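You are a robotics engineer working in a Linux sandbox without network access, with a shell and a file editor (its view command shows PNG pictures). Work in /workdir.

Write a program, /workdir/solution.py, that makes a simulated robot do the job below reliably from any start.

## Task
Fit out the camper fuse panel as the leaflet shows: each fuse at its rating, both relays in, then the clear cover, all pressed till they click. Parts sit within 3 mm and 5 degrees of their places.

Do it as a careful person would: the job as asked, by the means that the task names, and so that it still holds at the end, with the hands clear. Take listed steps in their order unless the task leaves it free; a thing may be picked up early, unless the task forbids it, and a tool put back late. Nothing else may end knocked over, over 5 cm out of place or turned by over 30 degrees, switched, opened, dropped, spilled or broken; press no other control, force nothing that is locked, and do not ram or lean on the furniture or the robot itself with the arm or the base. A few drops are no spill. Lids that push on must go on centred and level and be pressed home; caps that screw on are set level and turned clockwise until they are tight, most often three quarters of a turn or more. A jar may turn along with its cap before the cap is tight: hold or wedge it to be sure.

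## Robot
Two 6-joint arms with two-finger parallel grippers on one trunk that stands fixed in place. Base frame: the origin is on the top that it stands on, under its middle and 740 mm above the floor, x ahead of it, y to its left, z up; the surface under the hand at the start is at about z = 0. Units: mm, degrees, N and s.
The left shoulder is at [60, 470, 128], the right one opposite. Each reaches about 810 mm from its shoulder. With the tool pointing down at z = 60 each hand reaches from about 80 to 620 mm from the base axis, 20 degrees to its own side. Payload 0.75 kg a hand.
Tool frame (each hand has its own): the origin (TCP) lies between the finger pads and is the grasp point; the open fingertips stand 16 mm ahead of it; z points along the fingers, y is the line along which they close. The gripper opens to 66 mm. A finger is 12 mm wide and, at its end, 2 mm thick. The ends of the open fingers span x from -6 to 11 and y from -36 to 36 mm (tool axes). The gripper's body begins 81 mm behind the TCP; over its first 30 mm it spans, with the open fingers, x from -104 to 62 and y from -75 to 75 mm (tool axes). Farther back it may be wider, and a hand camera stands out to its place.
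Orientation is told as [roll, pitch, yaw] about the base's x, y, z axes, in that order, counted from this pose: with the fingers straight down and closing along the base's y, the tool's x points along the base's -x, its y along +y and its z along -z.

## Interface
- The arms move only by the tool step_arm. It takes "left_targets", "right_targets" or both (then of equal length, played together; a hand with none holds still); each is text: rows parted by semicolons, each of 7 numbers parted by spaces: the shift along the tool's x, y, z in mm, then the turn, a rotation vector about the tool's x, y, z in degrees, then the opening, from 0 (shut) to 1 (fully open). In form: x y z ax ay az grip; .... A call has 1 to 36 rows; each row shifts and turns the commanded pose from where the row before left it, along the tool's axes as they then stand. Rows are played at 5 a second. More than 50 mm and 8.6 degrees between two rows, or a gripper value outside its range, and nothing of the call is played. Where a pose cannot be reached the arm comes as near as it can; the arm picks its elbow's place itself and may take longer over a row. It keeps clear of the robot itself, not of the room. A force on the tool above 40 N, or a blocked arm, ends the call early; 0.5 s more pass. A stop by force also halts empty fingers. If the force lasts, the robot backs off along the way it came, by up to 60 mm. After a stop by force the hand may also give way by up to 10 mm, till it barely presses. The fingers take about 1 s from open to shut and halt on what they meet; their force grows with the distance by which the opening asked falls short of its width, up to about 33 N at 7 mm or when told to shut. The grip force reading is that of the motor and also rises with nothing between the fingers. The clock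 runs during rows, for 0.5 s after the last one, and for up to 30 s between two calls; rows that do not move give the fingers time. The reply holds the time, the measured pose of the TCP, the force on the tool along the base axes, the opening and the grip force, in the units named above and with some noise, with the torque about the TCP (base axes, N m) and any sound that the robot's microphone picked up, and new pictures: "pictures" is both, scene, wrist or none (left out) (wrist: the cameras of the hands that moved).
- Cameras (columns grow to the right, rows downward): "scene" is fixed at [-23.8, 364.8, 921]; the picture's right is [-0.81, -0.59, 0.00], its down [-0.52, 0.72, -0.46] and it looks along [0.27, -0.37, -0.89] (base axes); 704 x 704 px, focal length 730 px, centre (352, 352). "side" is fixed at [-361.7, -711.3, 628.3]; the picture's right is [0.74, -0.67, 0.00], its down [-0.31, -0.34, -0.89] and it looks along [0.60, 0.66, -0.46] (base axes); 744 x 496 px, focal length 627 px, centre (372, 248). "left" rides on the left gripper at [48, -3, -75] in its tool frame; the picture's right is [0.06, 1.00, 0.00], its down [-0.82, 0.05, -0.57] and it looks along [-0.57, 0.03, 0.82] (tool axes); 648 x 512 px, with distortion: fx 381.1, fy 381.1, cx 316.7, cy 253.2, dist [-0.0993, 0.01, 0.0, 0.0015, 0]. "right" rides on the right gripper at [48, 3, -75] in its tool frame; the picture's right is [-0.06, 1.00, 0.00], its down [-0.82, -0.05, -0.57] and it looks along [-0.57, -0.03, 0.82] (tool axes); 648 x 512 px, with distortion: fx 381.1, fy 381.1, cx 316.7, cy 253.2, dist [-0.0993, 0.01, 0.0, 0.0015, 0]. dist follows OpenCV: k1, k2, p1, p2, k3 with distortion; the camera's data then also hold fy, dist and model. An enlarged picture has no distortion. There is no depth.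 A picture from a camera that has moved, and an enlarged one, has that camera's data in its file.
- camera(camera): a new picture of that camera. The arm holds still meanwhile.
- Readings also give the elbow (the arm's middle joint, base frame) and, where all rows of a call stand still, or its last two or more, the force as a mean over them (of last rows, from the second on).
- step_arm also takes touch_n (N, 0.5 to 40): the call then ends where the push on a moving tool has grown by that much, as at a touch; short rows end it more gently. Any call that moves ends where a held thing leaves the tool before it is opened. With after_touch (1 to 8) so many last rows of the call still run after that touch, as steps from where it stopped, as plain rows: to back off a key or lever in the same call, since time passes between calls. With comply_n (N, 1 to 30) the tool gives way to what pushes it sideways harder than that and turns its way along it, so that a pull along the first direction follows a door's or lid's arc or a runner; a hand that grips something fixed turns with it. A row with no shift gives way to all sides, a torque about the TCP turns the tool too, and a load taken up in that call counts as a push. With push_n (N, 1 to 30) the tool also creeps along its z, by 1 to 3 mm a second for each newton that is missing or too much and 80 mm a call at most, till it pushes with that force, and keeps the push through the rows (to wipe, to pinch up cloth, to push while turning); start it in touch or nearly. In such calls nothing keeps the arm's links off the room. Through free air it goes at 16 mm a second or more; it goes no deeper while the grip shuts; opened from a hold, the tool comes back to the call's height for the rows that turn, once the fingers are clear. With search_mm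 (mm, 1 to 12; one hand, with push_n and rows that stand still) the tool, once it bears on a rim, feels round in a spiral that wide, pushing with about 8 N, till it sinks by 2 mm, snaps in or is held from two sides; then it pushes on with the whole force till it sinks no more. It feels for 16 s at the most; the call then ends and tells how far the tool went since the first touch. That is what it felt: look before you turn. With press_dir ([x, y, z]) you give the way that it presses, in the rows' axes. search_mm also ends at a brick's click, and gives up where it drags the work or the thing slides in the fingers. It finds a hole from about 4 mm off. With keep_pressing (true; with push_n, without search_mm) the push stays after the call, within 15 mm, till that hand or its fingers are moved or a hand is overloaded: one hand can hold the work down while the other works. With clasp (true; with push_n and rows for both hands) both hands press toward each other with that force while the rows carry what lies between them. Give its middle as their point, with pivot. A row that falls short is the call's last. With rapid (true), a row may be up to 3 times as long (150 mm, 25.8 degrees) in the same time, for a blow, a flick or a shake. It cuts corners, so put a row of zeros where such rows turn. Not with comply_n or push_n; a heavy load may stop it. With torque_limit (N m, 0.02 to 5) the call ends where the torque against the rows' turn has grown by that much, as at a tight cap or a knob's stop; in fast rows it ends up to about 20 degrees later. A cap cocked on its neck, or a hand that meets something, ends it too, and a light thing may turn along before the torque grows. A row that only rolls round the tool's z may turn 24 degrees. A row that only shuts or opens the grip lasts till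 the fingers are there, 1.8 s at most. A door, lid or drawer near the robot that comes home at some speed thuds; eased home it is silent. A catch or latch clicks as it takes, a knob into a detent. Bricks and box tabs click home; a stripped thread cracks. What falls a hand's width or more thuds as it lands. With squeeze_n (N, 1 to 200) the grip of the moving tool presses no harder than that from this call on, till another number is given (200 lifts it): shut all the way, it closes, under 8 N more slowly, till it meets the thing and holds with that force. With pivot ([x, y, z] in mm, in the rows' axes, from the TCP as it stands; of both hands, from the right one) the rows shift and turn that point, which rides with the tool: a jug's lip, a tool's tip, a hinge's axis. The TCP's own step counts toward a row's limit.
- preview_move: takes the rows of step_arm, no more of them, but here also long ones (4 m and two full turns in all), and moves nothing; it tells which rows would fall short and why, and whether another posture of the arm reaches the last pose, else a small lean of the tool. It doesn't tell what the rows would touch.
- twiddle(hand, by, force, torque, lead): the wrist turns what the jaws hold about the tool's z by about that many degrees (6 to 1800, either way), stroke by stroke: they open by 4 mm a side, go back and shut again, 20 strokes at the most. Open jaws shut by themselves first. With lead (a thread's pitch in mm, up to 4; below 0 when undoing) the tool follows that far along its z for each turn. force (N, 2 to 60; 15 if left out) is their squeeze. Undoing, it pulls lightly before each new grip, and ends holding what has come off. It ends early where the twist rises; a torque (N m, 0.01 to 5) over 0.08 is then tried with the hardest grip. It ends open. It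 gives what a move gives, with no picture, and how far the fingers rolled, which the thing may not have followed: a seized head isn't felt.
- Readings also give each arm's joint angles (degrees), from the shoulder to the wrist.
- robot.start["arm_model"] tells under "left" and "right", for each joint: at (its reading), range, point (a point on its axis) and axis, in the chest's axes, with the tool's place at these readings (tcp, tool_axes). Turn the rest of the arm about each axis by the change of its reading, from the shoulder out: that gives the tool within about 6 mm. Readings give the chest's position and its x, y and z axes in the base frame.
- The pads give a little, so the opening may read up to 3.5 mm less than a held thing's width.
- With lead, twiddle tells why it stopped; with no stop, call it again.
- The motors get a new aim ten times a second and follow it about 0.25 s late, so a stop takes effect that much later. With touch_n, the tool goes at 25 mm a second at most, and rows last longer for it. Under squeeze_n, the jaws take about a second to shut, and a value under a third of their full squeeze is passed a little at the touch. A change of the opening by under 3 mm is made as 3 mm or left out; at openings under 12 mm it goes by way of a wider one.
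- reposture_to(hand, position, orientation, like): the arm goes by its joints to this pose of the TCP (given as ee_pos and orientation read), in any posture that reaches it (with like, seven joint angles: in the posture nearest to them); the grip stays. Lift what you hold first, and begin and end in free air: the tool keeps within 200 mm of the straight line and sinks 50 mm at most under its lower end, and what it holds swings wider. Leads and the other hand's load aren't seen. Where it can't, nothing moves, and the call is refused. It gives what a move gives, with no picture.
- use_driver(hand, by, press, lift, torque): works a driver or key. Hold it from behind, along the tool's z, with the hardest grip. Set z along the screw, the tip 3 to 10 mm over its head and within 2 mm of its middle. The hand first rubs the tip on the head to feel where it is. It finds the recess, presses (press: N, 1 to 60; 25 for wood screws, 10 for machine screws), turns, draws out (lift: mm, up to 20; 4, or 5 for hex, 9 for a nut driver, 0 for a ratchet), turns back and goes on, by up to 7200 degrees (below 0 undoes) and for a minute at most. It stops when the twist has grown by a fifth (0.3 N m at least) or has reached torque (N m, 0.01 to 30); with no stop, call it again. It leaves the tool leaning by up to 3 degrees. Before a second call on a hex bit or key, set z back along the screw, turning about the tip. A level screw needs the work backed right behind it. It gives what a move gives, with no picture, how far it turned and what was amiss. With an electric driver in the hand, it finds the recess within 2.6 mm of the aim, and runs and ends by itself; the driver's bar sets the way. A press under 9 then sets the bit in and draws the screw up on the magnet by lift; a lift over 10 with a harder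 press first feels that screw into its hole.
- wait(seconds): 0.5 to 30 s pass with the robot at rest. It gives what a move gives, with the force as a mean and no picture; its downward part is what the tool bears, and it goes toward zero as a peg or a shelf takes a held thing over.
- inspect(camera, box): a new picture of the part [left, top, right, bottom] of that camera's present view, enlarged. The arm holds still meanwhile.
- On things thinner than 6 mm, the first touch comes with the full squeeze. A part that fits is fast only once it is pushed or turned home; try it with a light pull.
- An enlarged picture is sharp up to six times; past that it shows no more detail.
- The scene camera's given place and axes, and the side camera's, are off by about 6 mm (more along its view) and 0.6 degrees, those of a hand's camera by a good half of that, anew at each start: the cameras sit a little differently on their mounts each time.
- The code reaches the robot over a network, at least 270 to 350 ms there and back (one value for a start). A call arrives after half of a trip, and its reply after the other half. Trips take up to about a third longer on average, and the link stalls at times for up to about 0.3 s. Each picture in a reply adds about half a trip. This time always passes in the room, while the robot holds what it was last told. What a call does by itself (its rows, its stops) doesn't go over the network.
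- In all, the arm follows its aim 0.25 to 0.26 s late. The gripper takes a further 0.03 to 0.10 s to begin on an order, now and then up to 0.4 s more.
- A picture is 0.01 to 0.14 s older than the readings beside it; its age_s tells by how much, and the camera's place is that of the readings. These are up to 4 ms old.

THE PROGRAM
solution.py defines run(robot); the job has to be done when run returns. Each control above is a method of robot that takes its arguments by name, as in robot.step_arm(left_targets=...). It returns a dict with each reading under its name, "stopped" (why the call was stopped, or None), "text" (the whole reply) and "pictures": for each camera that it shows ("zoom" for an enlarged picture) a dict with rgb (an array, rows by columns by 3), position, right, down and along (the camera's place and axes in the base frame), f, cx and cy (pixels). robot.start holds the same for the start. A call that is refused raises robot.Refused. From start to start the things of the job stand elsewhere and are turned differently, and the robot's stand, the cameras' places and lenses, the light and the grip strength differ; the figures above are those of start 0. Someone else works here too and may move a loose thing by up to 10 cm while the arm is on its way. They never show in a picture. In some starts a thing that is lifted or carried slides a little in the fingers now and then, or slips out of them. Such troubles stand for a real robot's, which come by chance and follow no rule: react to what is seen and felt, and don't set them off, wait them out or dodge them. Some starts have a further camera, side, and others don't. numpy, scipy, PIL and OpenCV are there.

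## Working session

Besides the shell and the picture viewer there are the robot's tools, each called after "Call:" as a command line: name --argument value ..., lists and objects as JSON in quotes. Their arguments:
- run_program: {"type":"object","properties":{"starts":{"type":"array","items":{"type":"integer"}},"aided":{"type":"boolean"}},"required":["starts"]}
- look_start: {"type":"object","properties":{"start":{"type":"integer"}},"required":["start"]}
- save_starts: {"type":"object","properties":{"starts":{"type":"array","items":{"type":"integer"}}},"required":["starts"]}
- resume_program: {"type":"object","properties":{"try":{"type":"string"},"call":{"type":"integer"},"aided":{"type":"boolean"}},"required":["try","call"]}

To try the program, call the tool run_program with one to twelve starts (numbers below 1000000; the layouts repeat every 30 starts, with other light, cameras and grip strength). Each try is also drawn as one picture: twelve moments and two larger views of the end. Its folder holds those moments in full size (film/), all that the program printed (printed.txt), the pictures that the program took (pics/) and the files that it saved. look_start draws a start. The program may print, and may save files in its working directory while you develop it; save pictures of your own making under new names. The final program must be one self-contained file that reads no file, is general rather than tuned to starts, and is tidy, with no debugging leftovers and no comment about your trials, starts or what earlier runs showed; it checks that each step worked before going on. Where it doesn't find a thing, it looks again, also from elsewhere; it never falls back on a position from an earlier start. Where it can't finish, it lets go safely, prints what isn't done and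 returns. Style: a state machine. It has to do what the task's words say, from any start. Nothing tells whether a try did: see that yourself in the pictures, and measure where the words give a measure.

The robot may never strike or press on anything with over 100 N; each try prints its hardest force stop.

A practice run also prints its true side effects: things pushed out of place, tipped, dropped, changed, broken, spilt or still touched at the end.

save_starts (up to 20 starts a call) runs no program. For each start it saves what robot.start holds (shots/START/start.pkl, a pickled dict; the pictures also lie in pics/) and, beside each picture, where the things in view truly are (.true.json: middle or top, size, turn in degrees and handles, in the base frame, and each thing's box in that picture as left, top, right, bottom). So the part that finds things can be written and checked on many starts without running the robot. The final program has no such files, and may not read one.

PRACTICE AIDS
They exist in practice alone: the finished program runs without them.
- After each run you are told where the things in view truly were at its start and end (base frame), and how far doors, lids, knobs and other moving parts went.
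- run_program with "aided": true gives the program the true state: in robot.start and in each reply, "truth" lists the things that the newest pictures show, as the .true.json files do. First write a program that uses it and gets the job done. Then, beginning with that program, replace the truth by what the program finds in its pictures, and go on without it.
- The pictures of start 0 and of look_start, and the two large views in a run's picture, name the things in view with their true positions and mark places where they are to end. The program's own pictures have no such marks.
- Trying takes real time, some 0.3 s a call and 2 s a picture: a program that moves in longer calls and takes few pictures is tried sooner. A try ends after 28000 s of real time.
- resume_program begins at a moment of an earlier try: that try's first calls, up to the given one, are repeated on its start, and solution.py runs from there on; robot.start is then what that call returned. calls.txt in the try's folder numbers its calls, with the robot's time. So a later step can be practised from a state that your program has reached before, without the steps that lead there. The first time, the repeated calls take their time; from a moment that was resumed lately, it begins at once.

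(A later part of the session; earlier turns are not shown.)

View /workdir/v/sc0.png

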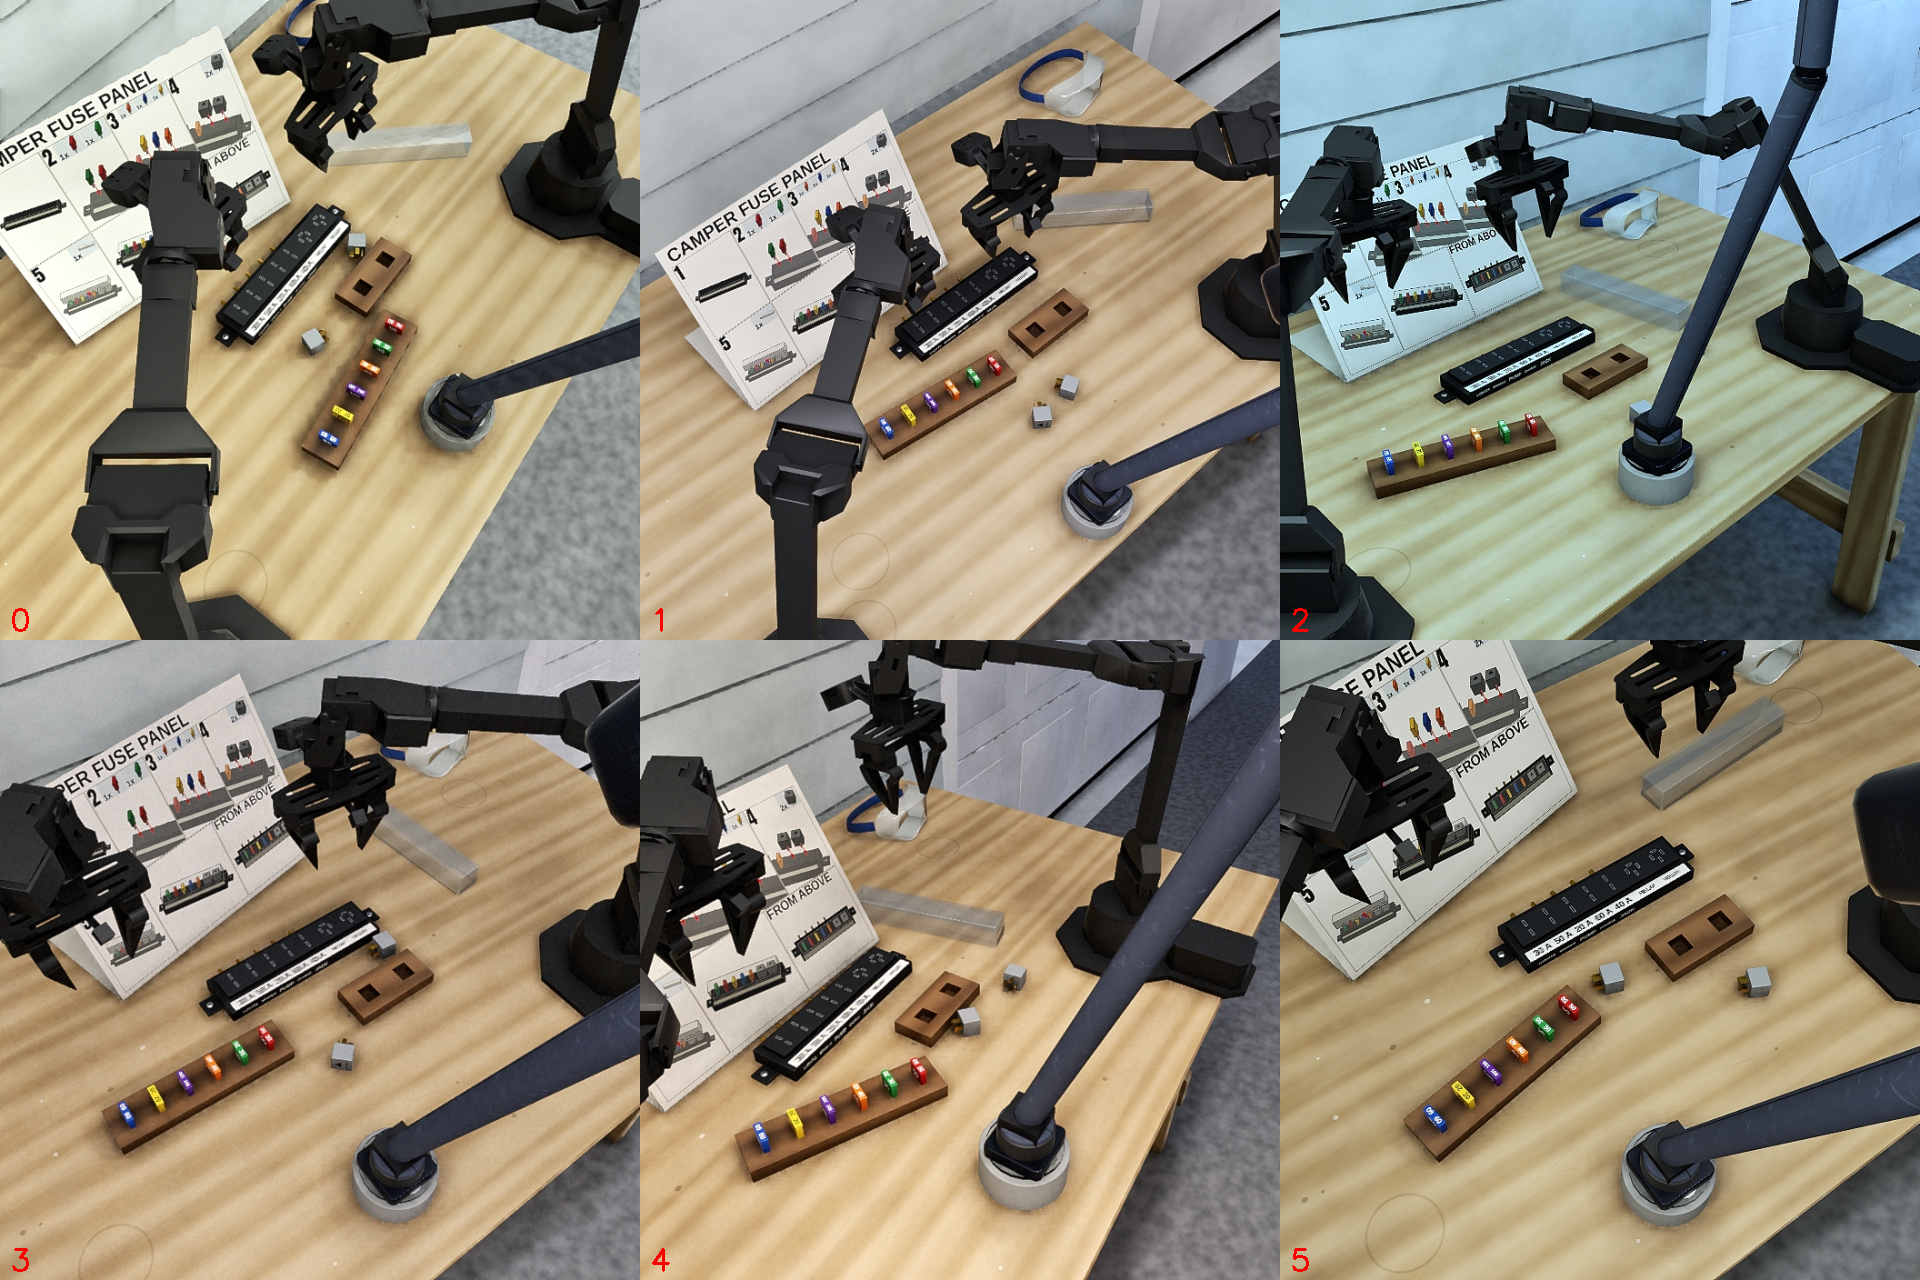

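View /workdir/v/sc6.png

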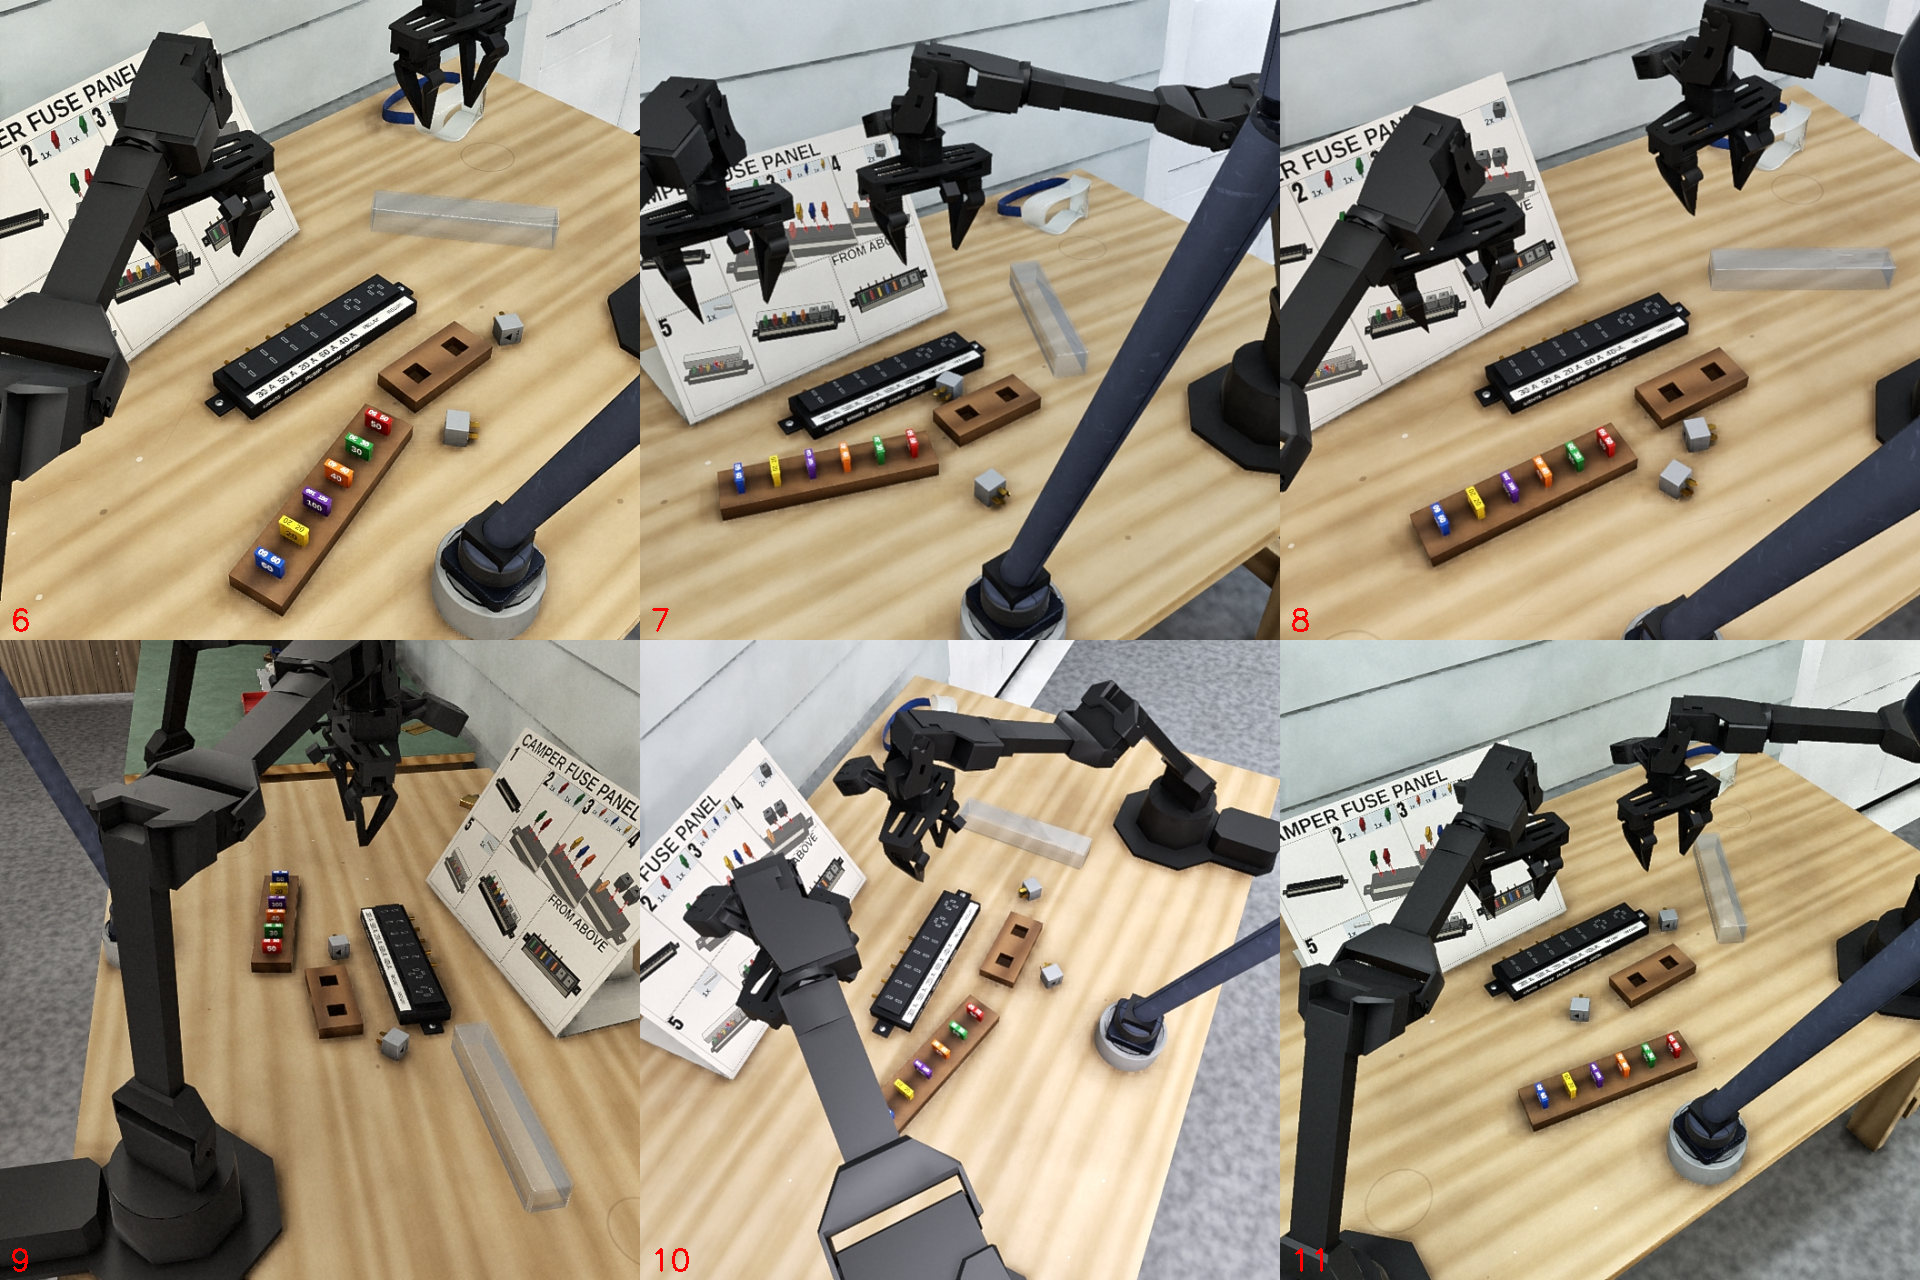

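```bash
cd /workdir; python3 -c "
import pickle,json,numpy as np,cv2,os
for i in range(30):
    s=pickle.load(open(f'shots/{i}/start.pkl','rb'))
    T={}
    for c in s['pictures']:
        f=f'shots/{i}/pics/000_{c}.true.json'
        if os.path.exists(f):
            for t in json.load(open(f))['things']: T[(t['name'],tuple(t['centre']))]=t
    o=f'{i:2d} {len(s[\"pictures\"])} '
    for k in sorted(T):
        t=T[k]
        if 'blade' in t['name']: continue
        o+=f\"| {t['name'][:7]} {t['centre'][0]:.0f},{t['centre'][1]:.0f},{t['yaw']:.0f}\"+(f\" t{t['tilt']}\" if t['tilt'] not in (0,) and 'relay' not in t['name'] or ('cube' in t['name'] and t['tilt']!=90) else '')
    fs=sorted([(-t['centre'][1],t['name'][0]) for t in T.values() if 'blade' in t['name']])
    print(o,''.join(f[1] for f in fs), s['pictures']['scene']['position'].round(), s['pictures']['scene']['f'])
"
```

```text
 0 4 | clear f 339,-370,-139| cube re 232,21,-109| cube re 277,-153,125| fuse ho 134,40,-84| leaflet 569,12,-104| relay h 225,-125,-90 bypogr [-24. 365. 921.] 730.5
 1 4 | clear f 407,-389,-126| cube re 158,-43,-34| cube re 168,-107,30| fuse ho 277,60,-97| leaflet 567,83,-87| relay h 275,-175,-90 bypogr [-230.  477. 1230.] 967.1
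 2 4 | clear f 364,-304,11| cube re 98,-79,173| cube re 178,-279,57| fuse ho 209,162,-109| leaflet 589,-21,-87| padlock 640,470,-50| relay h 225,-125,-90 bypogr [-604.  680.  777.] 967.1
 3 4 | clear f 428,-399,5| cube re 170,-56,-44| cube re 284,-213,86| fuse ho 246,119,-93| leaflet 572,-43,-77| relay h 225,-175,-90 bypogr [-218.  263.  846.] 792.1
 4 4 | clear f 358,-346,12| cube re 162,-281,99| cube re 174,-163,50| fuse ho 216,45,-118| leaflet 499,-60,-92| relay h 225,-175,-90 bypogr [-195.  459.  691.] 789.9
 5 4 | clear f 463,-442,96| cube re 132,-235,66| cube re 239,-90,72| fuse ho 209,74,-81| leaflet 567,-15,-76| relay h 225,-225,-90 bypogr [-199.  238.  935.] 945.9
 6 4 | clear f 384,-402,-142| cube re 139,-123,-140| cube re 210,-283,-27| fuse ho 169,45,-74| leaflet 589,-8,-80| relay h 225,-175,-90 bypogr [-216.  399.  748.] 967.1
 7 4 | clear f 389,-368,156| cube re 154,-93,-171| cube re 334,-153,42| fuse ho 288,46,-108| leaflet 583,-53,-85| relay h 275,-175,-90 bypogr [-354.  320.  698.] 892.7
 8 4 | clear f 366,-480,59| cube re 167,-129,-156| cube re 208,-188,-106| fuse ho 248,19,-92| leaflet 584,13,-81| relay h 275,-225,-90 bypogr [-261.  230.  793.] 925.9
 9 4 | clear f 439,-407,-89| cube re 305,-53,97| cube re 335,-275,136| fuse ho 220,36,-101| leaflet 622,-70,-82| relay h 275,-175,-90 bypogr [ 134. -915.  667.] 783.0
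10 4 | clear f 306,-320,0| cube re 149,-54,-39| cube re 245,-200,53| fuse ho 251,167,-104| leaflet 614,108,-88| relay h 225,-75,-90 bypogr [ 60. 462. 865.] 664.6
11 4 | clear f 372,-347,150| cube re 283,8,-38| cube re 361,-222,-22| fuse ho 155,44,-101| leaflet 572,117,-88| relay h 275,-125,-90 bypogr [-278.  364.  853.] 764.9
12 4 | clear f 478,-305,-170| cube re 188,-185,-134| cube re 282,-278,66| fuse ho 303,100,-104| leaflet 626,81,-93| relay h 275,-125,-90 bypogr [625. 586. 707.] 692.5
13 4 | clear f 492,-367,-19| cube re 141,-96,-89| cube re 256,-237,-28| fuse ho 304,140,-98| leaflet 602,63,-99| relay h 275,-125,-90 bypogr [ 354. -799.  783.] 837.3
14 4 | clear f 365,-294,1| cube re 325,-35,28| cube re 356,-230,-153| fuse ho 205,110,-82| leaflet 610,16,-97| relay h 275,-125,-90 bypogr [-317. -510.  643.] 700.9
15 4 | clear f 319,-329,3| cube re 155,-101,162| cube re 276,9,-93| fuse ho 193,142,-93| leaflet 506,-26,-84| relay h 225,-125,-90 bypogr [-269.  521.  687.] 847.9
16 4 | clear f 344,-401,-28| cube re 171,-113,63| cube re 172,-53,163| fuse ho 267,115,-123| leaflet 616,-99,-88| relay h 275,-125,-90 bypogr [-85. 460. 804.] 882.7
17 4 | clear f 357,-319,163| cube re 241,24,99| cube re 333,-198,-125| fuse ho 243,189,-79| leaflet 609,56,-103| relay h 275,-75,-90 bypogr [-244. -358.  863.] 795.1
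18 4 | clear f 284,-422,-93| cube re 197,-77,137| cube re 301,-70,-82| fuse ho 275,129,-84| leaflet 632,60,-77| relay h 275,-175,-90 bypogr [ 144. -840.  721.] 774.5
19 4 | clear f 435,-378,164| cube re 124,-85,-136| cube re 320,-233,-82| fuse ho 238,120,-101| leaflet 541,-37,-86| relay h 225,-125,-90 bypogr [-164.  422.  797.] 963.6
20 4 | clear f 387,-332,148| cube re 192,-157,124| cube re 293,-206,-29| fuse ho 162,75,-73| leaflet 570,11,-94| relay h 275,-75,-90 bypogr [-195.  533. 1190.] 967.1
21 4 | clear f 454,-341,150| cube re 188,-147,45| cube re 215,-219,-87| fuse ho 271,125,-78| leaflet 642,-20,-83| relay h 275,-125,-90 bypogr [ -211. -1081.   823.] 905.2
22 4 | clear f 419,-310,-37| cube re 119,-68,-74| cube re 275,-157,-90 t0| fuse ho 291,86,-114| leaflet 584,48,-99| relay h 275,-125,-90 bypogr [-107. -435.  908.] 688.9
23 4 | clear f 364,-367,-176| cube re 134,-221,149| cube re 242,-120,-75| fuse ho 274,51,-118| leaflet 621,-233,-90| relay h 275,-225,-90 bypogr [-233.  312.  813.] 725.6
24 4 | clear f 433,-383,-110| cube re 286,-74,-80| cube re 328,-224,87| fuse ho 332,116,-106| leaflet 669,-21,-89| relay h 276,-233,-79 bypogr [  2. 291. 888.] 743.1
25 4 | clear f 373,-380,-103| cube re 174,-54,-26| cube re 222,-228,178| fuse ho 233,136,-97| leaflet 553,61,-90| relay h 275,-125,-90 bypogr [-265.  368.  764.] 959.7
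26 4 | clear f 319,-326,-66| cube re 315,42,173| cube re 334,-126,-151| fuse ho 146,86,-85| leaflet 635,141,-98| relay h 275,-75,-90 bypogr [ 126. 1059.  856.] 851.2
27 4 | clear f 408,-285,141| cube re 284,53,78| cube re 332,-128,-121| fuse ho 154,74,-87| leaflet 618,47,-86| relay h 275,-75,-90 bypogr [  -86. -1136.   799.] 932.6
28 4 | clear f 328,-338,9| cube re 189,-119,-96| cube re 319,-39,175| fuse ho 208,54,-104| leaflet 585,14,-99| relay h 275,-175,-90 bypogr [-302.  576. 1056.] 967.1
29 4 | clear f 486,-368,-160| cube re 173,-19,-163| cube re 420,-240,116| fuse ho 290,120,-98| leaflet 633,51,-91| relay h 275,-125,-90 bypogr [ 633. -752.  748.] 708.1
```

Call:
look_start --start 5

```text
t: 0.0
left_ee_pos: [339.7, 101.1, 259.2]
left_orientation: [0.7, 0.5, -0.1]
left_force: [-0.4, 0.5, -0.2]
left_moment: [-0.04, 0.0, -0.01]
left_grip_width: 65.9
left_grasp_force: 0.1
left_joint angles: [52.8, 24.2, 0.0, 50.0, 0.0, 106.6, 52.7]
left_elbow: [167.1, 328.9, 376.9]
right_ee_pos: [365.1, -274.6, 221.4]
right_orientation: [-0.4, 0.4, 0.1]
right_force: [0.3, 0.1, 0.4]
right_moment: [0.01, -0.01, -0.01]
right_grip_width: 65.9
right_grasp_force: 0.1
right_joint angles: [32.7, 0.9, 0.0, 90.2, -0.1, 89.4, 32.6]
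right_elbow: [114.0, -435.1, 427.0]
chest position: [-0.1, -0.0, 127.9]
chest axes: [[1.0, -0.0002, 0.0], [0.0002, 1.0, 0.0], [0.0, 0.0, 1.0]]
pictures: runs/003_start5/pics/000_scene.png, runs/003_start5/pics/000_right.png, runs/003_start5/pics/000_left.png, runs/003_start5/pics/000_side.png
```

View /workdir/runs/003_start5/pics/000_scene.png

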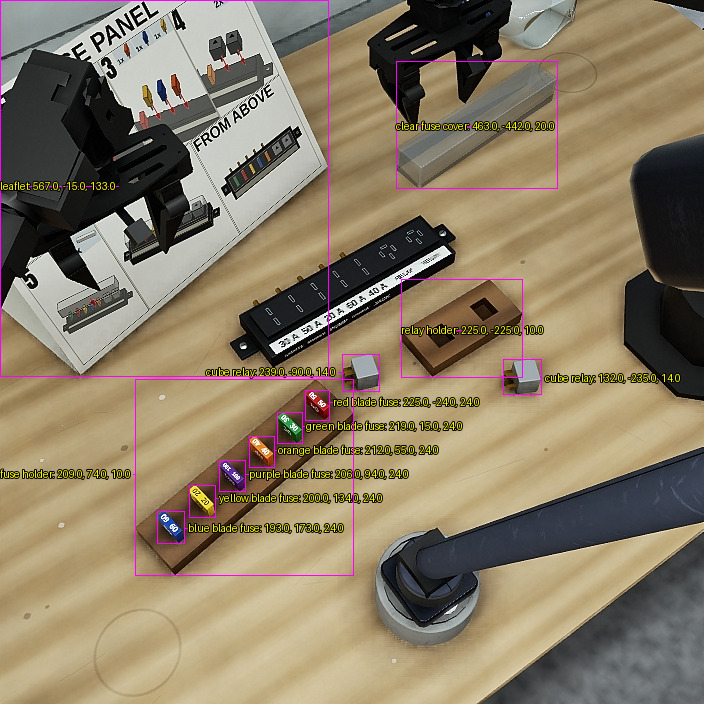

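```bash
cd /workdir; cat > solution.py <<'EOF'
import numpy as np, cv2, pickle
from scipy.spatial.transform import Rotation as Rot
R0=np.diag([-1.,1.,-1.])
def rotm(o): return Rot.from_euler('xyz',o,degrees=True).as_matrix()@R0
def run(robot):
    s=robot.start
    r=robot.step_arm(left_targets="0 40 -20 0 0 0 1;"*4+"30 30 0 0 0 0 1;30 30 0 0 0 0 1", right_targets="0 -20 -20 0 0 0 1;"*4+"30 0 0 0 0 0 1;30 0 0 0 0 0 1",pictures="both")
    print(r['text'])
    print({k:v for k,v in r.items() if k not in('pictures','text')})
    for box in ([0,0,352,352],[0,130,200,330],[150,0,350,200],[200,200,460,400],[380,250,620,400],[100,340,400,620]):
        r=robot.inspect(camera='scene',box=box)
        print({k:(v if k!='rgb' else v.shape) for k,v in r['pictures']['zoom'].items()})
    print(r['text'])
EOF
```

```text
(no output)
```

Call:
run_program --starts '[5]' --aided true

```text
start 5: the program ran to its end; ended at 6 s after 7 calls; force stops 0; side effects: none; picture: runs/004_start5/film.png
truly, at the start (base frame, mm): blue blade fuse middle [193.0, 173.0, 24.0], turned -81.0 degrees; yellow blade fuse middle [200.0, 134.0, 24.0], turned -81.0 degrees; orange blade fuse middle [212.0, 55.0, 24.0], turned -81.0 degrees; green blade fuse middle [219.0, 15.0, 24.0], turned -81.0 degrees; red blade fuse middle [225.0, -24.0, 24.0], turned -81.0 degrees; cube relay middle [239.0, -90.0, 14.0], turned 72.0 degrees; cube relay middle [132.0, -235.0, 14.0], turned 66.0 degrees; clear fuse cover middle [463.0, -442.0, 20.0], turned 96.0 degrees; relay holder middle [225.0, -225.0, 10.0], turned -90.0 degrees; purple blade fuse middle [206.0, 94.0, 24.0], turned -81.0 degrees; fuse holder middle [209.0, 74.0, 10.0], turned -81.0 degrees; leaflet middle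 [567.0, -15.0, 133.0], turned -76.0 degrees
truly, at the end (base frame, mm): blue blade fuse middle [193.0, 173.0, 24.0], turned -81.0 degrees; yellow blade fuse middle [200.0, 134.0, 24.0], turned -81.0 degrees; orange blade fuse middle [212.0, 55.0, 24.0], turned -81.0 degrees; green blade fuse middle [219.0, 15.0, 24.0], turned -81.0 degrees; red blade fuse middle [225.0, -24.0, 24.0], turned -81.0 degrees; cube relay middle [239.0, -90.0, 14.0], turned 72.0 degrees; cube relay middle [132.0, -235.0, 14.0], turned 66.0 degrees; clear fuse cover middle [463.0, -442.0, 20.0], turned 96.0 degrees; relay holder middle [225.0, -225.0, 10.0], turned -90.0 degrees; purple blade fuse middle [206.0, 94.0, 24.0], turned -81.0 degrees; fuse holder middle [209.0, 74.0, 10.0], turned -81.0 degrees
e': [8.0, 29.0, 34.0], 'yaw': -81.0, 'tilt': 0, 'foot_top_z': [7.0, 42.0]}, {'name': 'cube relay', 'centre': [239.0, -90.0, 14.0], 'size': [28.0, 28.0, 36.0], 'yaw': 72.0, 'tilt': 90, 'foot_top_z': [0.0, 28.0]}, {'name': 'cube relay', 'centre': [132.0, -235.0, 14.0], 'size': [28.0, 28.0, 36.0], 'yaw': 66.0, 'tilt': 90, 'foot_top_z': [0.0, 28.0]}, {'name': 'clear fuse cover', 'centre': [463.0, -442.0, 20.0], 'size': [253.0, 47.0, 40.0], 'yaw': 96.0, 'tilt': 0, 'foot_top_z': [0.0, 40.0]}, {'name': 'relay holder', 'centre': [225.0, -225.0, 10.0], 'size': [130.0, 60.0, 20.0], 'yaw': -90.0, 'tilt': 0, 'foot_top_z': [0.0, 20.0]}, {'name': 'purple blade fuse', 'centre': [206.0, 94.0, 24.0], 'size': [8.0, 29.0, 34.0], 'yaw': -81.0, 'tilt': 0, 'foot_top_z': [7.0, 42.0]}, {'name': 'fuse holder', 'centre': [209.0, 74.0, 10.0], 'size': [250.0, 60.0, 20.0], 'yaw': -81.0, 'tilt': 0, 'foot_top_z': [0.0, 20.0]}]}
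{'position': array([-199.1,  237.7,  935.3]), 'right': array([-0.5779, -0.8161,  0.    ]), 'down': array([-0.6859,  0.4857, -0.5418]), 'along': array([ 0.4422, -0.3131, -0.8405]), 'f': 1891.8, 'cx': 704.0, 'cy': 704.0, 'age_s': 0.093, 'rgb': (704, 704, 3)}
{'position': array([-199.1,  237.7,  935.3]), 'right': array([-0.5779, -0.8161,  0.    ]), 'down': array([-0.6859,  0.4857, -0.5418]), 'along': array([ 0.4422, -0.3131, -0.8405]), 'f': 3329.5, 'cx': 1239.0, 'cy': 781.4, 'age_s': 0.081, 'rgb': (704, 704, 3)}
{'position': array([-199.1,  237.7,  935.3]), 'right': array([-0.5779, -0.8161,  0.    ]), 'down': array([-0.6859,  0.4857, -0.5418]), 'along': array([ 0.4422, -0.3131, -0.8405]), 'f': 3329.5, 'cx': 711.0, 'cy': 1239.0, 'age_s': 0.082, 'rgb': (704, 704, 3)}
{'position': array([-199.1,  237.7,  935.3]), 'right': array([-0.5779, -0.8161,  0.    ]), 'down': array([-0.6859,  0.4857, -0.5418]), 'along': array([ 0.4422, -0.3131, -0.8405]), 'f': 2561.2, 'cx': 411.6, 'cy': 492.8, 'age_s': 0.093, 'rgb': (704, 704, 3)}
{'position': array([-199.1,  237.7,  935.3]), 'right': array([-0.5779, -0.8161,  0.    ]), 'down': array([-0.6859,  0.4857, -0.5418]), 'along': array([ 0.4422, -0.3131, -0.8405]), 'f': 2774.6, 'cx': -82.1, 'cy': 431.2, 'age_s': 0.071, 'rgb': (704, 704, 3)}
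{'position': array([-199.1,  237.7,  935.3]), 'right': array([-0.5779, -0.8161,  0.    ]), 'down': array([-0.6859,  0.4857, -0.5418]), 'along': array([ 0.4422, -0.3131, -0.8405]), 'f': 2219.7, 'cx': 591.4, 'cy': 51.6, 'age_s': 0.069, 'rgb': (704, 704, 3)}
2.35 times; it has an f, cx and cy of its own
```

```bash
cd /workdir; ls -R runs/004_start5; cat runs/004_start5/calls.txt | cut -c1-200; head -30 runs/004_start5/printed.txt | cut -c1-300; python3 -c "
import cv2,glob,numpy as np
f=sorted(glob.glob('runs/004_start5/pics/*zoom*.png'));print(f)
im=[cv2.imread(x) for x in f]
cv2.imwrite('v/a.png',np.vstack([np.hstack(im[1:3]),np.hstack(im[3:5])]))
"
```

```text
runs/004_start5:
calls.txt
film
film.png
pics
printed.txt
solution.py

runs/004_start5/film:
00_0s.png
01_0s.png
02_0s.png
03_2s.png
04_2s.png
05_2s.png
06_2s.png
07_2s.png
08_2s.png
09_6s.png
10_6s.png
11_6s.png

runs/004_start5/pics:
000_left.json
000_left.png
000_right.json
000_right.png
000_scene.json
000_scene.png
000_side.json
000_side.png
001_left.json
001_left.png
001_right.json
001_right.png
001_scene.json
001_scene.png
002_zoom.json
002_zoom.png
003_zoom.json
003_zoom.png
004_zoom.json
004_zoom.png
005_zoom.json
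005_zoom.png
006_zoom.json
006_zoom.png
007_zoom.json
007_zoom.png
1 1.9 s step_arm
2 2.8 s inspect
3 3.3 s inspect
4 3.8 s inspect
5 4.3 s inspect
6 4.8 s inspect
7 5.4 s inspect
t: 1.9
left_ee_pos: [283.1, 318.8, 341.2]
left_orientation: [0.3, 0.6, 0.0]
left_force: [5.5, -5.1, 7.2]
left_moment: [0.18, 0.16, 0.02]
left_grip_width: 65.9
left_grasp_force: 0.0
left_joint angles: [34.0, -12.8, 0.0, 81.9, 0.1, 111.7, 34.0]
left_elbow: [53.1, 474.9, 434.1]
right_ee_pos: [312.9, -355.4, 299.6]
right_orientation: [-0.3, 0.4, 0.1]
right_force: [7.1, 2.7, 4.2]
right_moment: [0.15, -0.28, 0.01]
right_grip_width: 65.9
right_grasp_force: 0.0
right_joint angles: [24.4, -13.7, 0.0, 91.0, -0.1, 103.2, 24.3]
right_elbow: [47.9, -475.2, 434.1]
left joints allow a turn about the tool's z of: [200.0, -140.0]
right joints allow a turn about the tool's z of: [150.0, -200.0]
chest position: [-0.1, -0.0, 127.9]
chest axes: [[1.0, 0.0, 0.0], [0.0, 1.0, 0.0], [0.0, 0.0, 1.0]]
{'stopped': None, 't': 1.9, 'left_ee_pos': [283.1, 318.8, 341.2], 'left_orientation': [0.3, 0.6, 0.0], 'left_force': [5.5, -5.1, 7.2], 'left_moment': [0.18, 0.16, 0.02], 'left_grip_width': 65.9, 'left_grasp_force': 0.0, 'left_joint angles': [34.0, -12.8, 0.0, 81.9, 0.1, 111.7, 34.0], 'left_elbow': [
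{'position': array([-199.1,  237.7,  935.3]), 'right': array([-0.5779, -0.8161,  0.    ]), 'down': array([-0.6859,  0.4857, -0.5418]), 'along': array([ 0.4422, -0.3131, -0.8405]), 'f': 1891.8, 'cx': 704.0, 'cy': 704.0, 'age_s': 0.093, 'rgb': (704, 704, 3)}
{'position': array([-199.1,  237.7,  935.3]), 'right': array([-0.5779, -0.8161,  0.    ]), 'down': array([-0.6859,  0.4857, -0.5418]), 'along': array([ 0.4422, -0.3131, -0.8405]), 'f': 3329.5, 'cx': 1239.0, 'cy': 781.4, 'age_s': 0.081, 'rgb': (704, 704, 3)}
{'position': array([-199.1,  237.7,  935.3]), 'right': array([-0.5779, -0.8161,  0.    ]), 'down': array([-0.6859,  0.4857, -0.5418]), 'along': array([ 0.4422, -0.3131, -0.8405]), 'f': 3329.5, 'cx': 711.0, 'cy': 1239.0, 'age_s': 0.082, 'rgb': (704, 704, 3)}
{'position': array([-199.1,  237.7,  935.3]), 'right': array([-0.5779, -0.8161,  0.    ]), 'down': array([-0.6859,  0.4857, -0.5418]), 'along': array([ 0.4422, -0.3131, -0.8405]), 'f': 2561.2, 'cx': 411.6, 'cy': 492.8, 'age_s': 0.093, 'rgb': (704, 704, 3)}
{'position': array([-199.1,  237.7,  935.3]), 'right': array([-0.5779, -0.8161,  0.    ]), 'down': array([-0.6859,  0.4857, -0.5418]), 'along': array([ 0.4422, -0.3131, -0.8405]), 'f': 2774.6, 'cx': -82.1, 'cy': 431.2, 'age_s': 0.071, 'rgb': (704, 704, 3)}
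{'position': array([-199.1,  237.7,  935.3]), 'right': array([-0.5779, -0.8161,  0.    ]), 'down': array([-0.6859,  0.4857, -0.5418]), 'along': array([ 0.4422, -0.3131, -0.8405]), 'f': 2219.7, 'cx': 591.4, 'cy': 51.6, 'age_s': 0.069, 'rgb': (704, 704, 3)}
2.35 times; it has an f, cx and cy of its own
['runs/004_start5/pics/002_zoom.png', 'runs/004_start5/pics/003_zoom.png', 'runs/004_start5/pics/004_zoom.png', 'runs/004_start5/pics/005_zoom.png', 'runs/004_start5/pics/006_zoom.png', 'runs/004_start5/pics/007_zoom.png']
```

View /workdir/v/a.png

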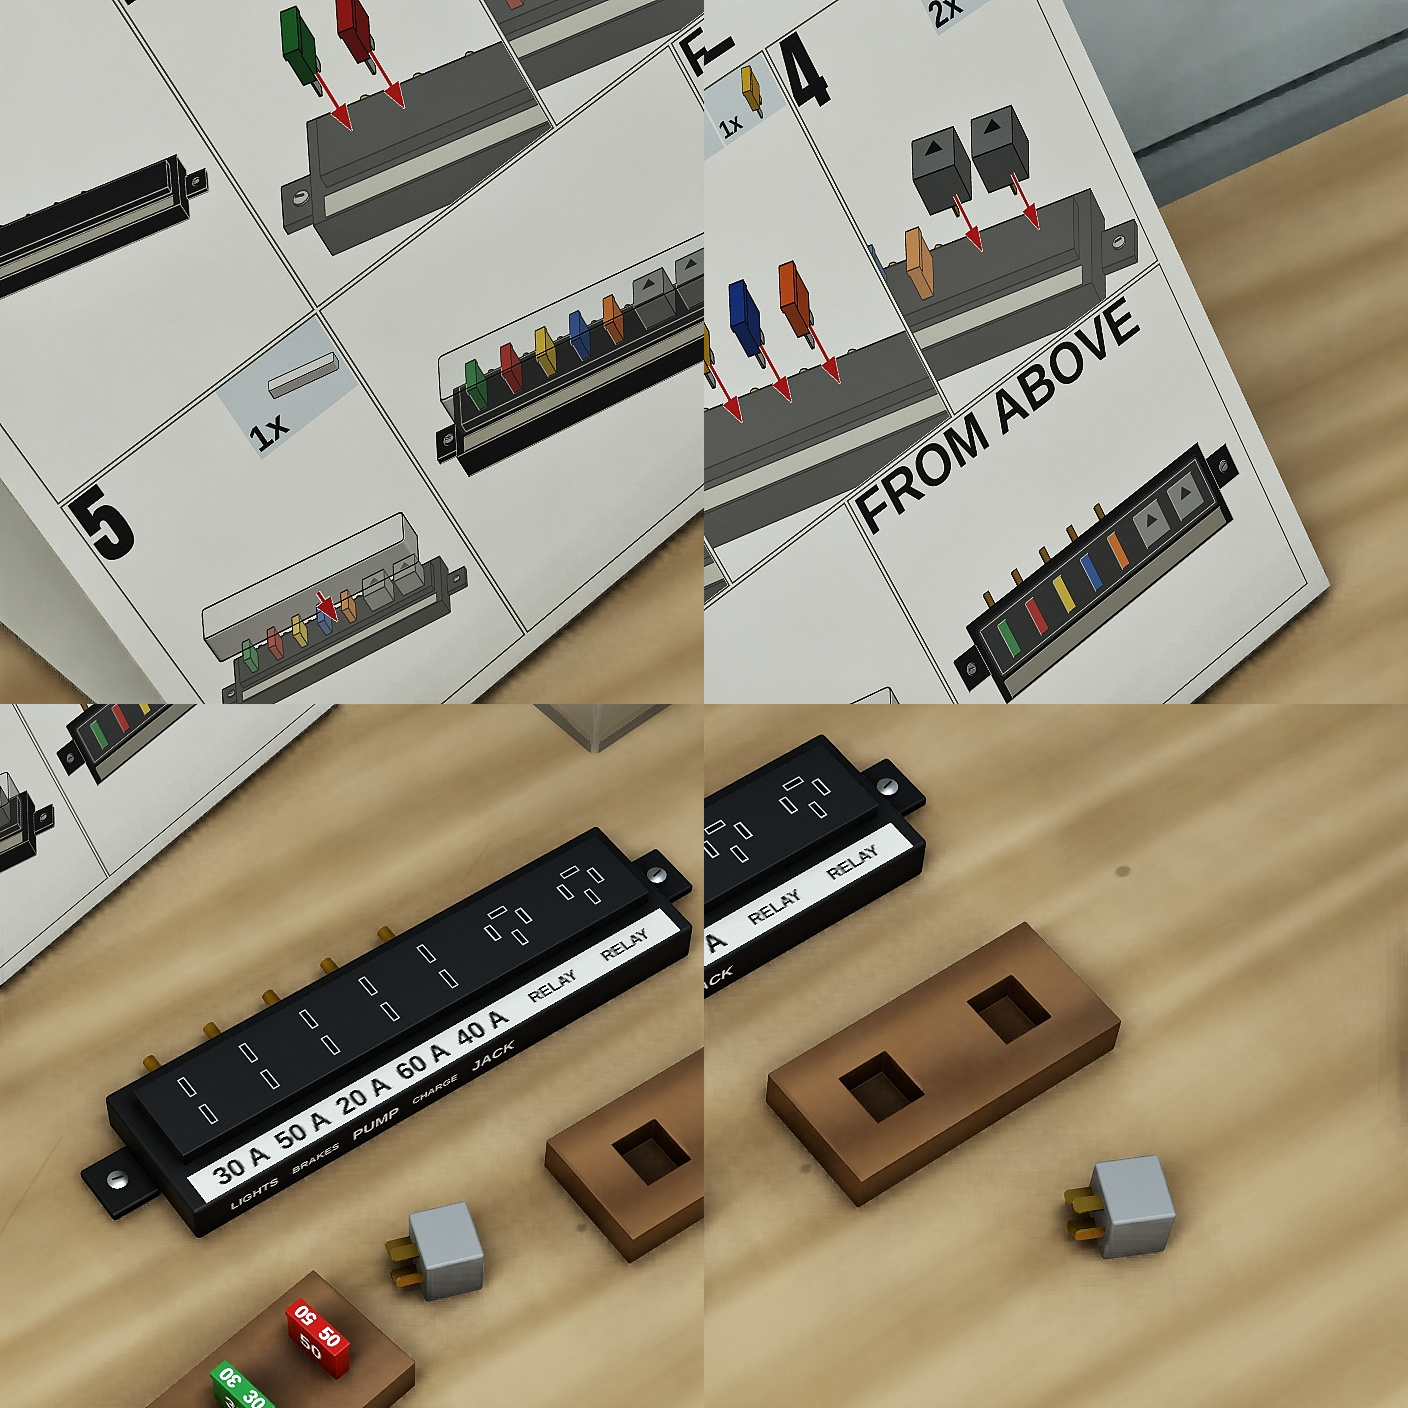

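```bash
cd /workdir; cat > base.py <<'EOF'
import numpy as np, cv2, pickle, time
from scipy.spatial.transform import Rotation as Rot
R0=np.diag([-1.,1.,-1.])
def rotm(o): return Rot.from_euler('xyz',o,degrees=True).as_matrix()@R0
def eul(R): return Rot.from_matrix(R@R0).as_euler('xyz',degrees=True)
def rv(R): return np.degrees(Rot.from_matrix(R).as_rotvec())
def rm(v): return Rot.from_rotvec(np.radians(v)).as_matrix()
def T(R,p):
    M=np.eye(4); M[:3,:3]=R; M[:3,3]=p; return M
inv=np.linalg.inv
def meas(r,h): return T(rotm(r[h+'_orientation']),r[h+'_ee_pos'])
def rows(A,B,g,step=30,ang=7,n=None):
    D=inv(A)@B; w=rv(D[:3,:3])
    if n is None: n=max(1,int(np.ceil(max(np.linalg.norm(D[:3,3])/step,np.linalg.norm(w)/ang))))
    out=[];P=A
    for i in range(1,n+1):
        Q=A@T(rm(w*i/n),D[:3,3]*i/n); d=inv(P)@Q; P=Q
        out.append(list(d[:3,3])+list(rv(d[:3,:3]))+[g])
    return out
def txt(rs): return ';'.join(' '.join(f'{x:.3f}' for x in r) for r in rs)
class Dev:
    def __init__(s,robot):
        s.r=robot; s.last=robot.start; s.cmd={h:meas(s.last,h) for h in('left','right')}; s.g={h:1. for h in s.cmd}; s.log=[]
    def rec(s,tag,r):
        s.log.append((tag,r,{h:c.copy() for h,c in s.cmd.items()})); return r
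    def go(s,h,B,g=None,hold=0,tag='',step=30,ang=7,**k):
        if g is not None: s.g[h]=g
        rs=rows(s.cmd[h],B,s.g[h],step,ang)+[[0]*6+[s.g[h]]]*hold
        r=s.r.step_arm(**{h+'_targets':txt(rs)},**k); s.cmd[h]=B.copy(); s.last=r; s.rec(tag,r)
        M=meas(r,h); print(tag,h,'t',r['t'],'err',np.round(M[:3,3]-B[:3,3],1),np.round(rv(M[:3,:3]@B[:3,:3].T),1),'F',r[h+'_force'],'w',r[h+'_grip_width'],r['stopped'] or '')
        return r
    def zoom(s,cam,box,tag=''):
        r=s.r.inspect(camera=cam,box=[int(b) for b in box]); r['_meas']={k:v for k,v in s.last.items() if k not in('pictures',)}; return s.rec(tag,r)
    def save(s,f='log.pkl'): pickle.dump(s.log,open(f,'wb'))
def pose(p,o=(0,0,0)): return T(rotm(o),p)
EOF
cat > e.py <<'EOF'
def run(robot):
    import os; print(os.getcwd(), os.listdir('.'))
    d=Dev(robot)
    d.go('left',pose([280,320,300]),tag='park')
    B=pose([330,-140,160]); d.go('right',B,tag='a')
    for i in range(3): d.go('right',B,tag='same')
    for ax in range(3):
        for k in (1,1,1,1,1,1,-1,-1,-1,-1,-1,-1,-1,-1,-1,1,1,1):
            B=B.copy(); B[ax,3]+=k; r=d.go('right',B,tag=f'ax{ax} {k}'); print('     ',r['right_ee_pos'],r['right_joint angles'])
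    for p,o in (([350,-140,140],[0,0,0]),([350,-70,90],[0,0,0]),([350,-200,90],[0,0,0]),([345,-140,110],[0,0,90]),([345,-60,110],[0,0,90]),([345,-140,140],[0,-20,0])):
        d.go('right',pose(p,o),tag='view',pictures='wrist',hold=2)
        r=d.zoom('right',[0,0,648,512]); print({k:(v if k!='rgb' else v.shape) for k,v in r['pictures']['zoom'].items()}, list(r))
        d.zoom('right',[170,0,470,240])
    d.save()
EOF
cat base.py e.py > solution.py
```

```text
(no output)
```

Call:
run_program --starts '[5]'

```text
start 5: the program ran to its end; ended at 87 s after 77 calls; force stops 0; side effects: none; picture: runs/005_start5/film.png
truly, at the start (base frame, mm): blue blade fuse middle [193.0, 173.0, 24.0], turned -81.0 degrees; yellow blade fuse middle [200.0, 134.0, 24.0], turned -81.0 degrees; orange blade fuse middle [212.0, 55.0, 24.0], turned -81.0 degrees; green blade fuse middle [219.0, 15.0, 24.0], turned -81.0 degrees; red blade fuse middle [225.0, -24.0, 24.0], turned -81.0 degrees; cube relay middle [239.0, -90.0, 14.0], turned 72.0 degrees; cube relay middle [132.0, -235.0, 14.0], turned 66.0 degrees; clear fuse cover middle [463.0, -442.0, 20.0], turned 96.0 degrees; relay holder middle [225.0, -225.0, 10.0], turned -90.0 degrees; purple blade fuse middle [206.0, 94.0, 24.0], turned -81.0 degrees; fuse holder middle [209.0, 74.0, 10.0], turned -81.0 degrees; leaflet middle [567.0, -15.0, 133.0], turned -76.0 degrees
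truly, at the end (base frame, mm): blue blade fuse middle [193.0, 173.0, 24.0], turned -81.0 degrees; yellow blade fuse middle [200.0, 134.0, 24.0], turned -81.0 degrees; orange blade fuse middle [212.0, 55.0, 24.0], turned -81.0 degrees; green blade fuse middle [219.0, 15.0, 24.0], turned -81.0 degrees; red blade fuse middle [225.0, -24.0, 24.0], turned -81.0 degrees; cube relay middle [239.0, -90.0, 14.0], turned 72.0 degrees; cube relay middle [132.0, -235.0, 14.0], turned 66.0 degrees; clear fuse cover middle [463.0, -442.0, 20.0], turned 96.0 degrees; relay holder middle [225.0, -225.0, 10.0], turned -90.0 degrees; leaflet middle [567.0, -15.0, 133.0], turned -76.0 degrees; fuse holder middle [209.0, 74.0, 10.0], turned -81.0 degrees; purple blade fuse middle [206.0, 94.0, 24.0], turned -81.0 degrees
2.4] w 65.9 
{'position': array([ 299.9, -135.2,  217.7]), 'right': array([ 0.0635,  0.998 , -0.0043]), 'down': array([ 0.8171, -0.0495,  0.5742]), 'along': array([ 0.5729, -0.0401, -0.8187]), 'f': 331.2, 'cx': 317.7, 'cy': 253.4, 'age_s': 0.078, 'rgb': (513, 648, 3)} ['stopped', 'text', '0.87 times; it has an f, cx and cy of its own', 'pictures', '_meas']
view right t 69.2 err [-0.8 -3.2  3.5] [-0.3  0.1 -0.2] F [-6.1, -10.2, 0.0] w 65.9 
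{'position': array([301.8, -68.9, 167.7]), 'right': array([ 0.0633,  0.998 , -0.0067]), 'down': array([ 0.8179, -0.048 ,  0.5733]), 'along': array([ 0.5719, -0.0418, -0.8193]), 'f': 331.2, 'cx': 317.7, 'cy': 253.4, 'age_s': 0.071, 'rgb': (513, 648, 3)} ['stopped', 'text', '0.87 times; it has an f, cx and cy of its own', 'pictures', '_meas']
view right t 72.6 err [ 1.8 -0.3 -7.5] [-1.1  0.8 -0.1] F [8.3, 8.0, 0.3] w 65.9 
{'position': array([ 305.3, -195.2,  157.3]), 'right': array([ 0.0612,  0.9979, -0.0224]), 'down': array([ 0.8251, -0.0379,  0.5638]), 'along': array([ 0.5617, -0.053 , -0.8256]), 'f': 331.2, 'cx': 317.7, 'cy': 253.4, 'age_s': 0.096, 'rgb': (513, 648, 3)} ['stopped', 'text', '0.87 times; it has an f, cx and cy of its own', 'pictures', '_meas']
view right t 77.7 err [ 1.3 -3.2  1.5] [-0.1 -0.5 -0.5] F [-4.3, -5.2, -0.9] w 65.9 
{'position': array([ 342.9, -190.3,  185.7]), 'right': array([-0.9977,  0.0681, -0.0068]), 'down': array([0.0519, 0.8175, 0.5735]), 'along': array([ 0.0446,  0.5718, -0.8192]), 'f': 331.2, 'cx': 317.7, 'cy': 253.4, 'age_s': 0.094, 'rgb': (513, 648, 3)} ['stopped', 'text', '0.87 times; it has an f, cx and cy of its own', 'pictures', '_meas']
view right t 80.7 err [ 1.9 -1.8  2.4] [ 0.1 -0.6 -0.2] F [-7.2, -11.6, -1.7] w 65.9 
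{'position': array([ 343.5, -109.2,  186.7]), 'right': array([-0.998 ,  0.0628, -0.0081]), 'down': array([0.0468, 0.8163, 0.5758]), 'along': array([ 0.0429,  0.5743, -0.8175]), 'f': 331.2, 'cx': 317.7, 'cy': 253.4, 'age_s': 0.068, 'rgb': (513, 648, 3)} ['stopped', 'text', '0.87 times; it has an f, cx and cy of its own', 'pictures', '_meas']
view right t 86.0 err [  2.3   2.8 -10. ] [-0.9  0.5  0.2] F [5.1, 7.8, -1.7] w 65.9 
{'position': array([ 277.6, -133. ,  184. ]), 'right': array([0.0542, 0.9985, 0.0016]), 'down': array([ 0.58  , -0.0328,  0.814 ]), 'along': array([ 0.8129, -0.0432, -0.5808]), 'f': 331.2, 'cx': 317.7, 'cy': 253.4, 'age_s': 0.07, 'rgb': (513, 648, 3)} ['stopped', 'text', '0.87 times; it has an f, cx and cy of its own', 'pictures', '_meas']
```

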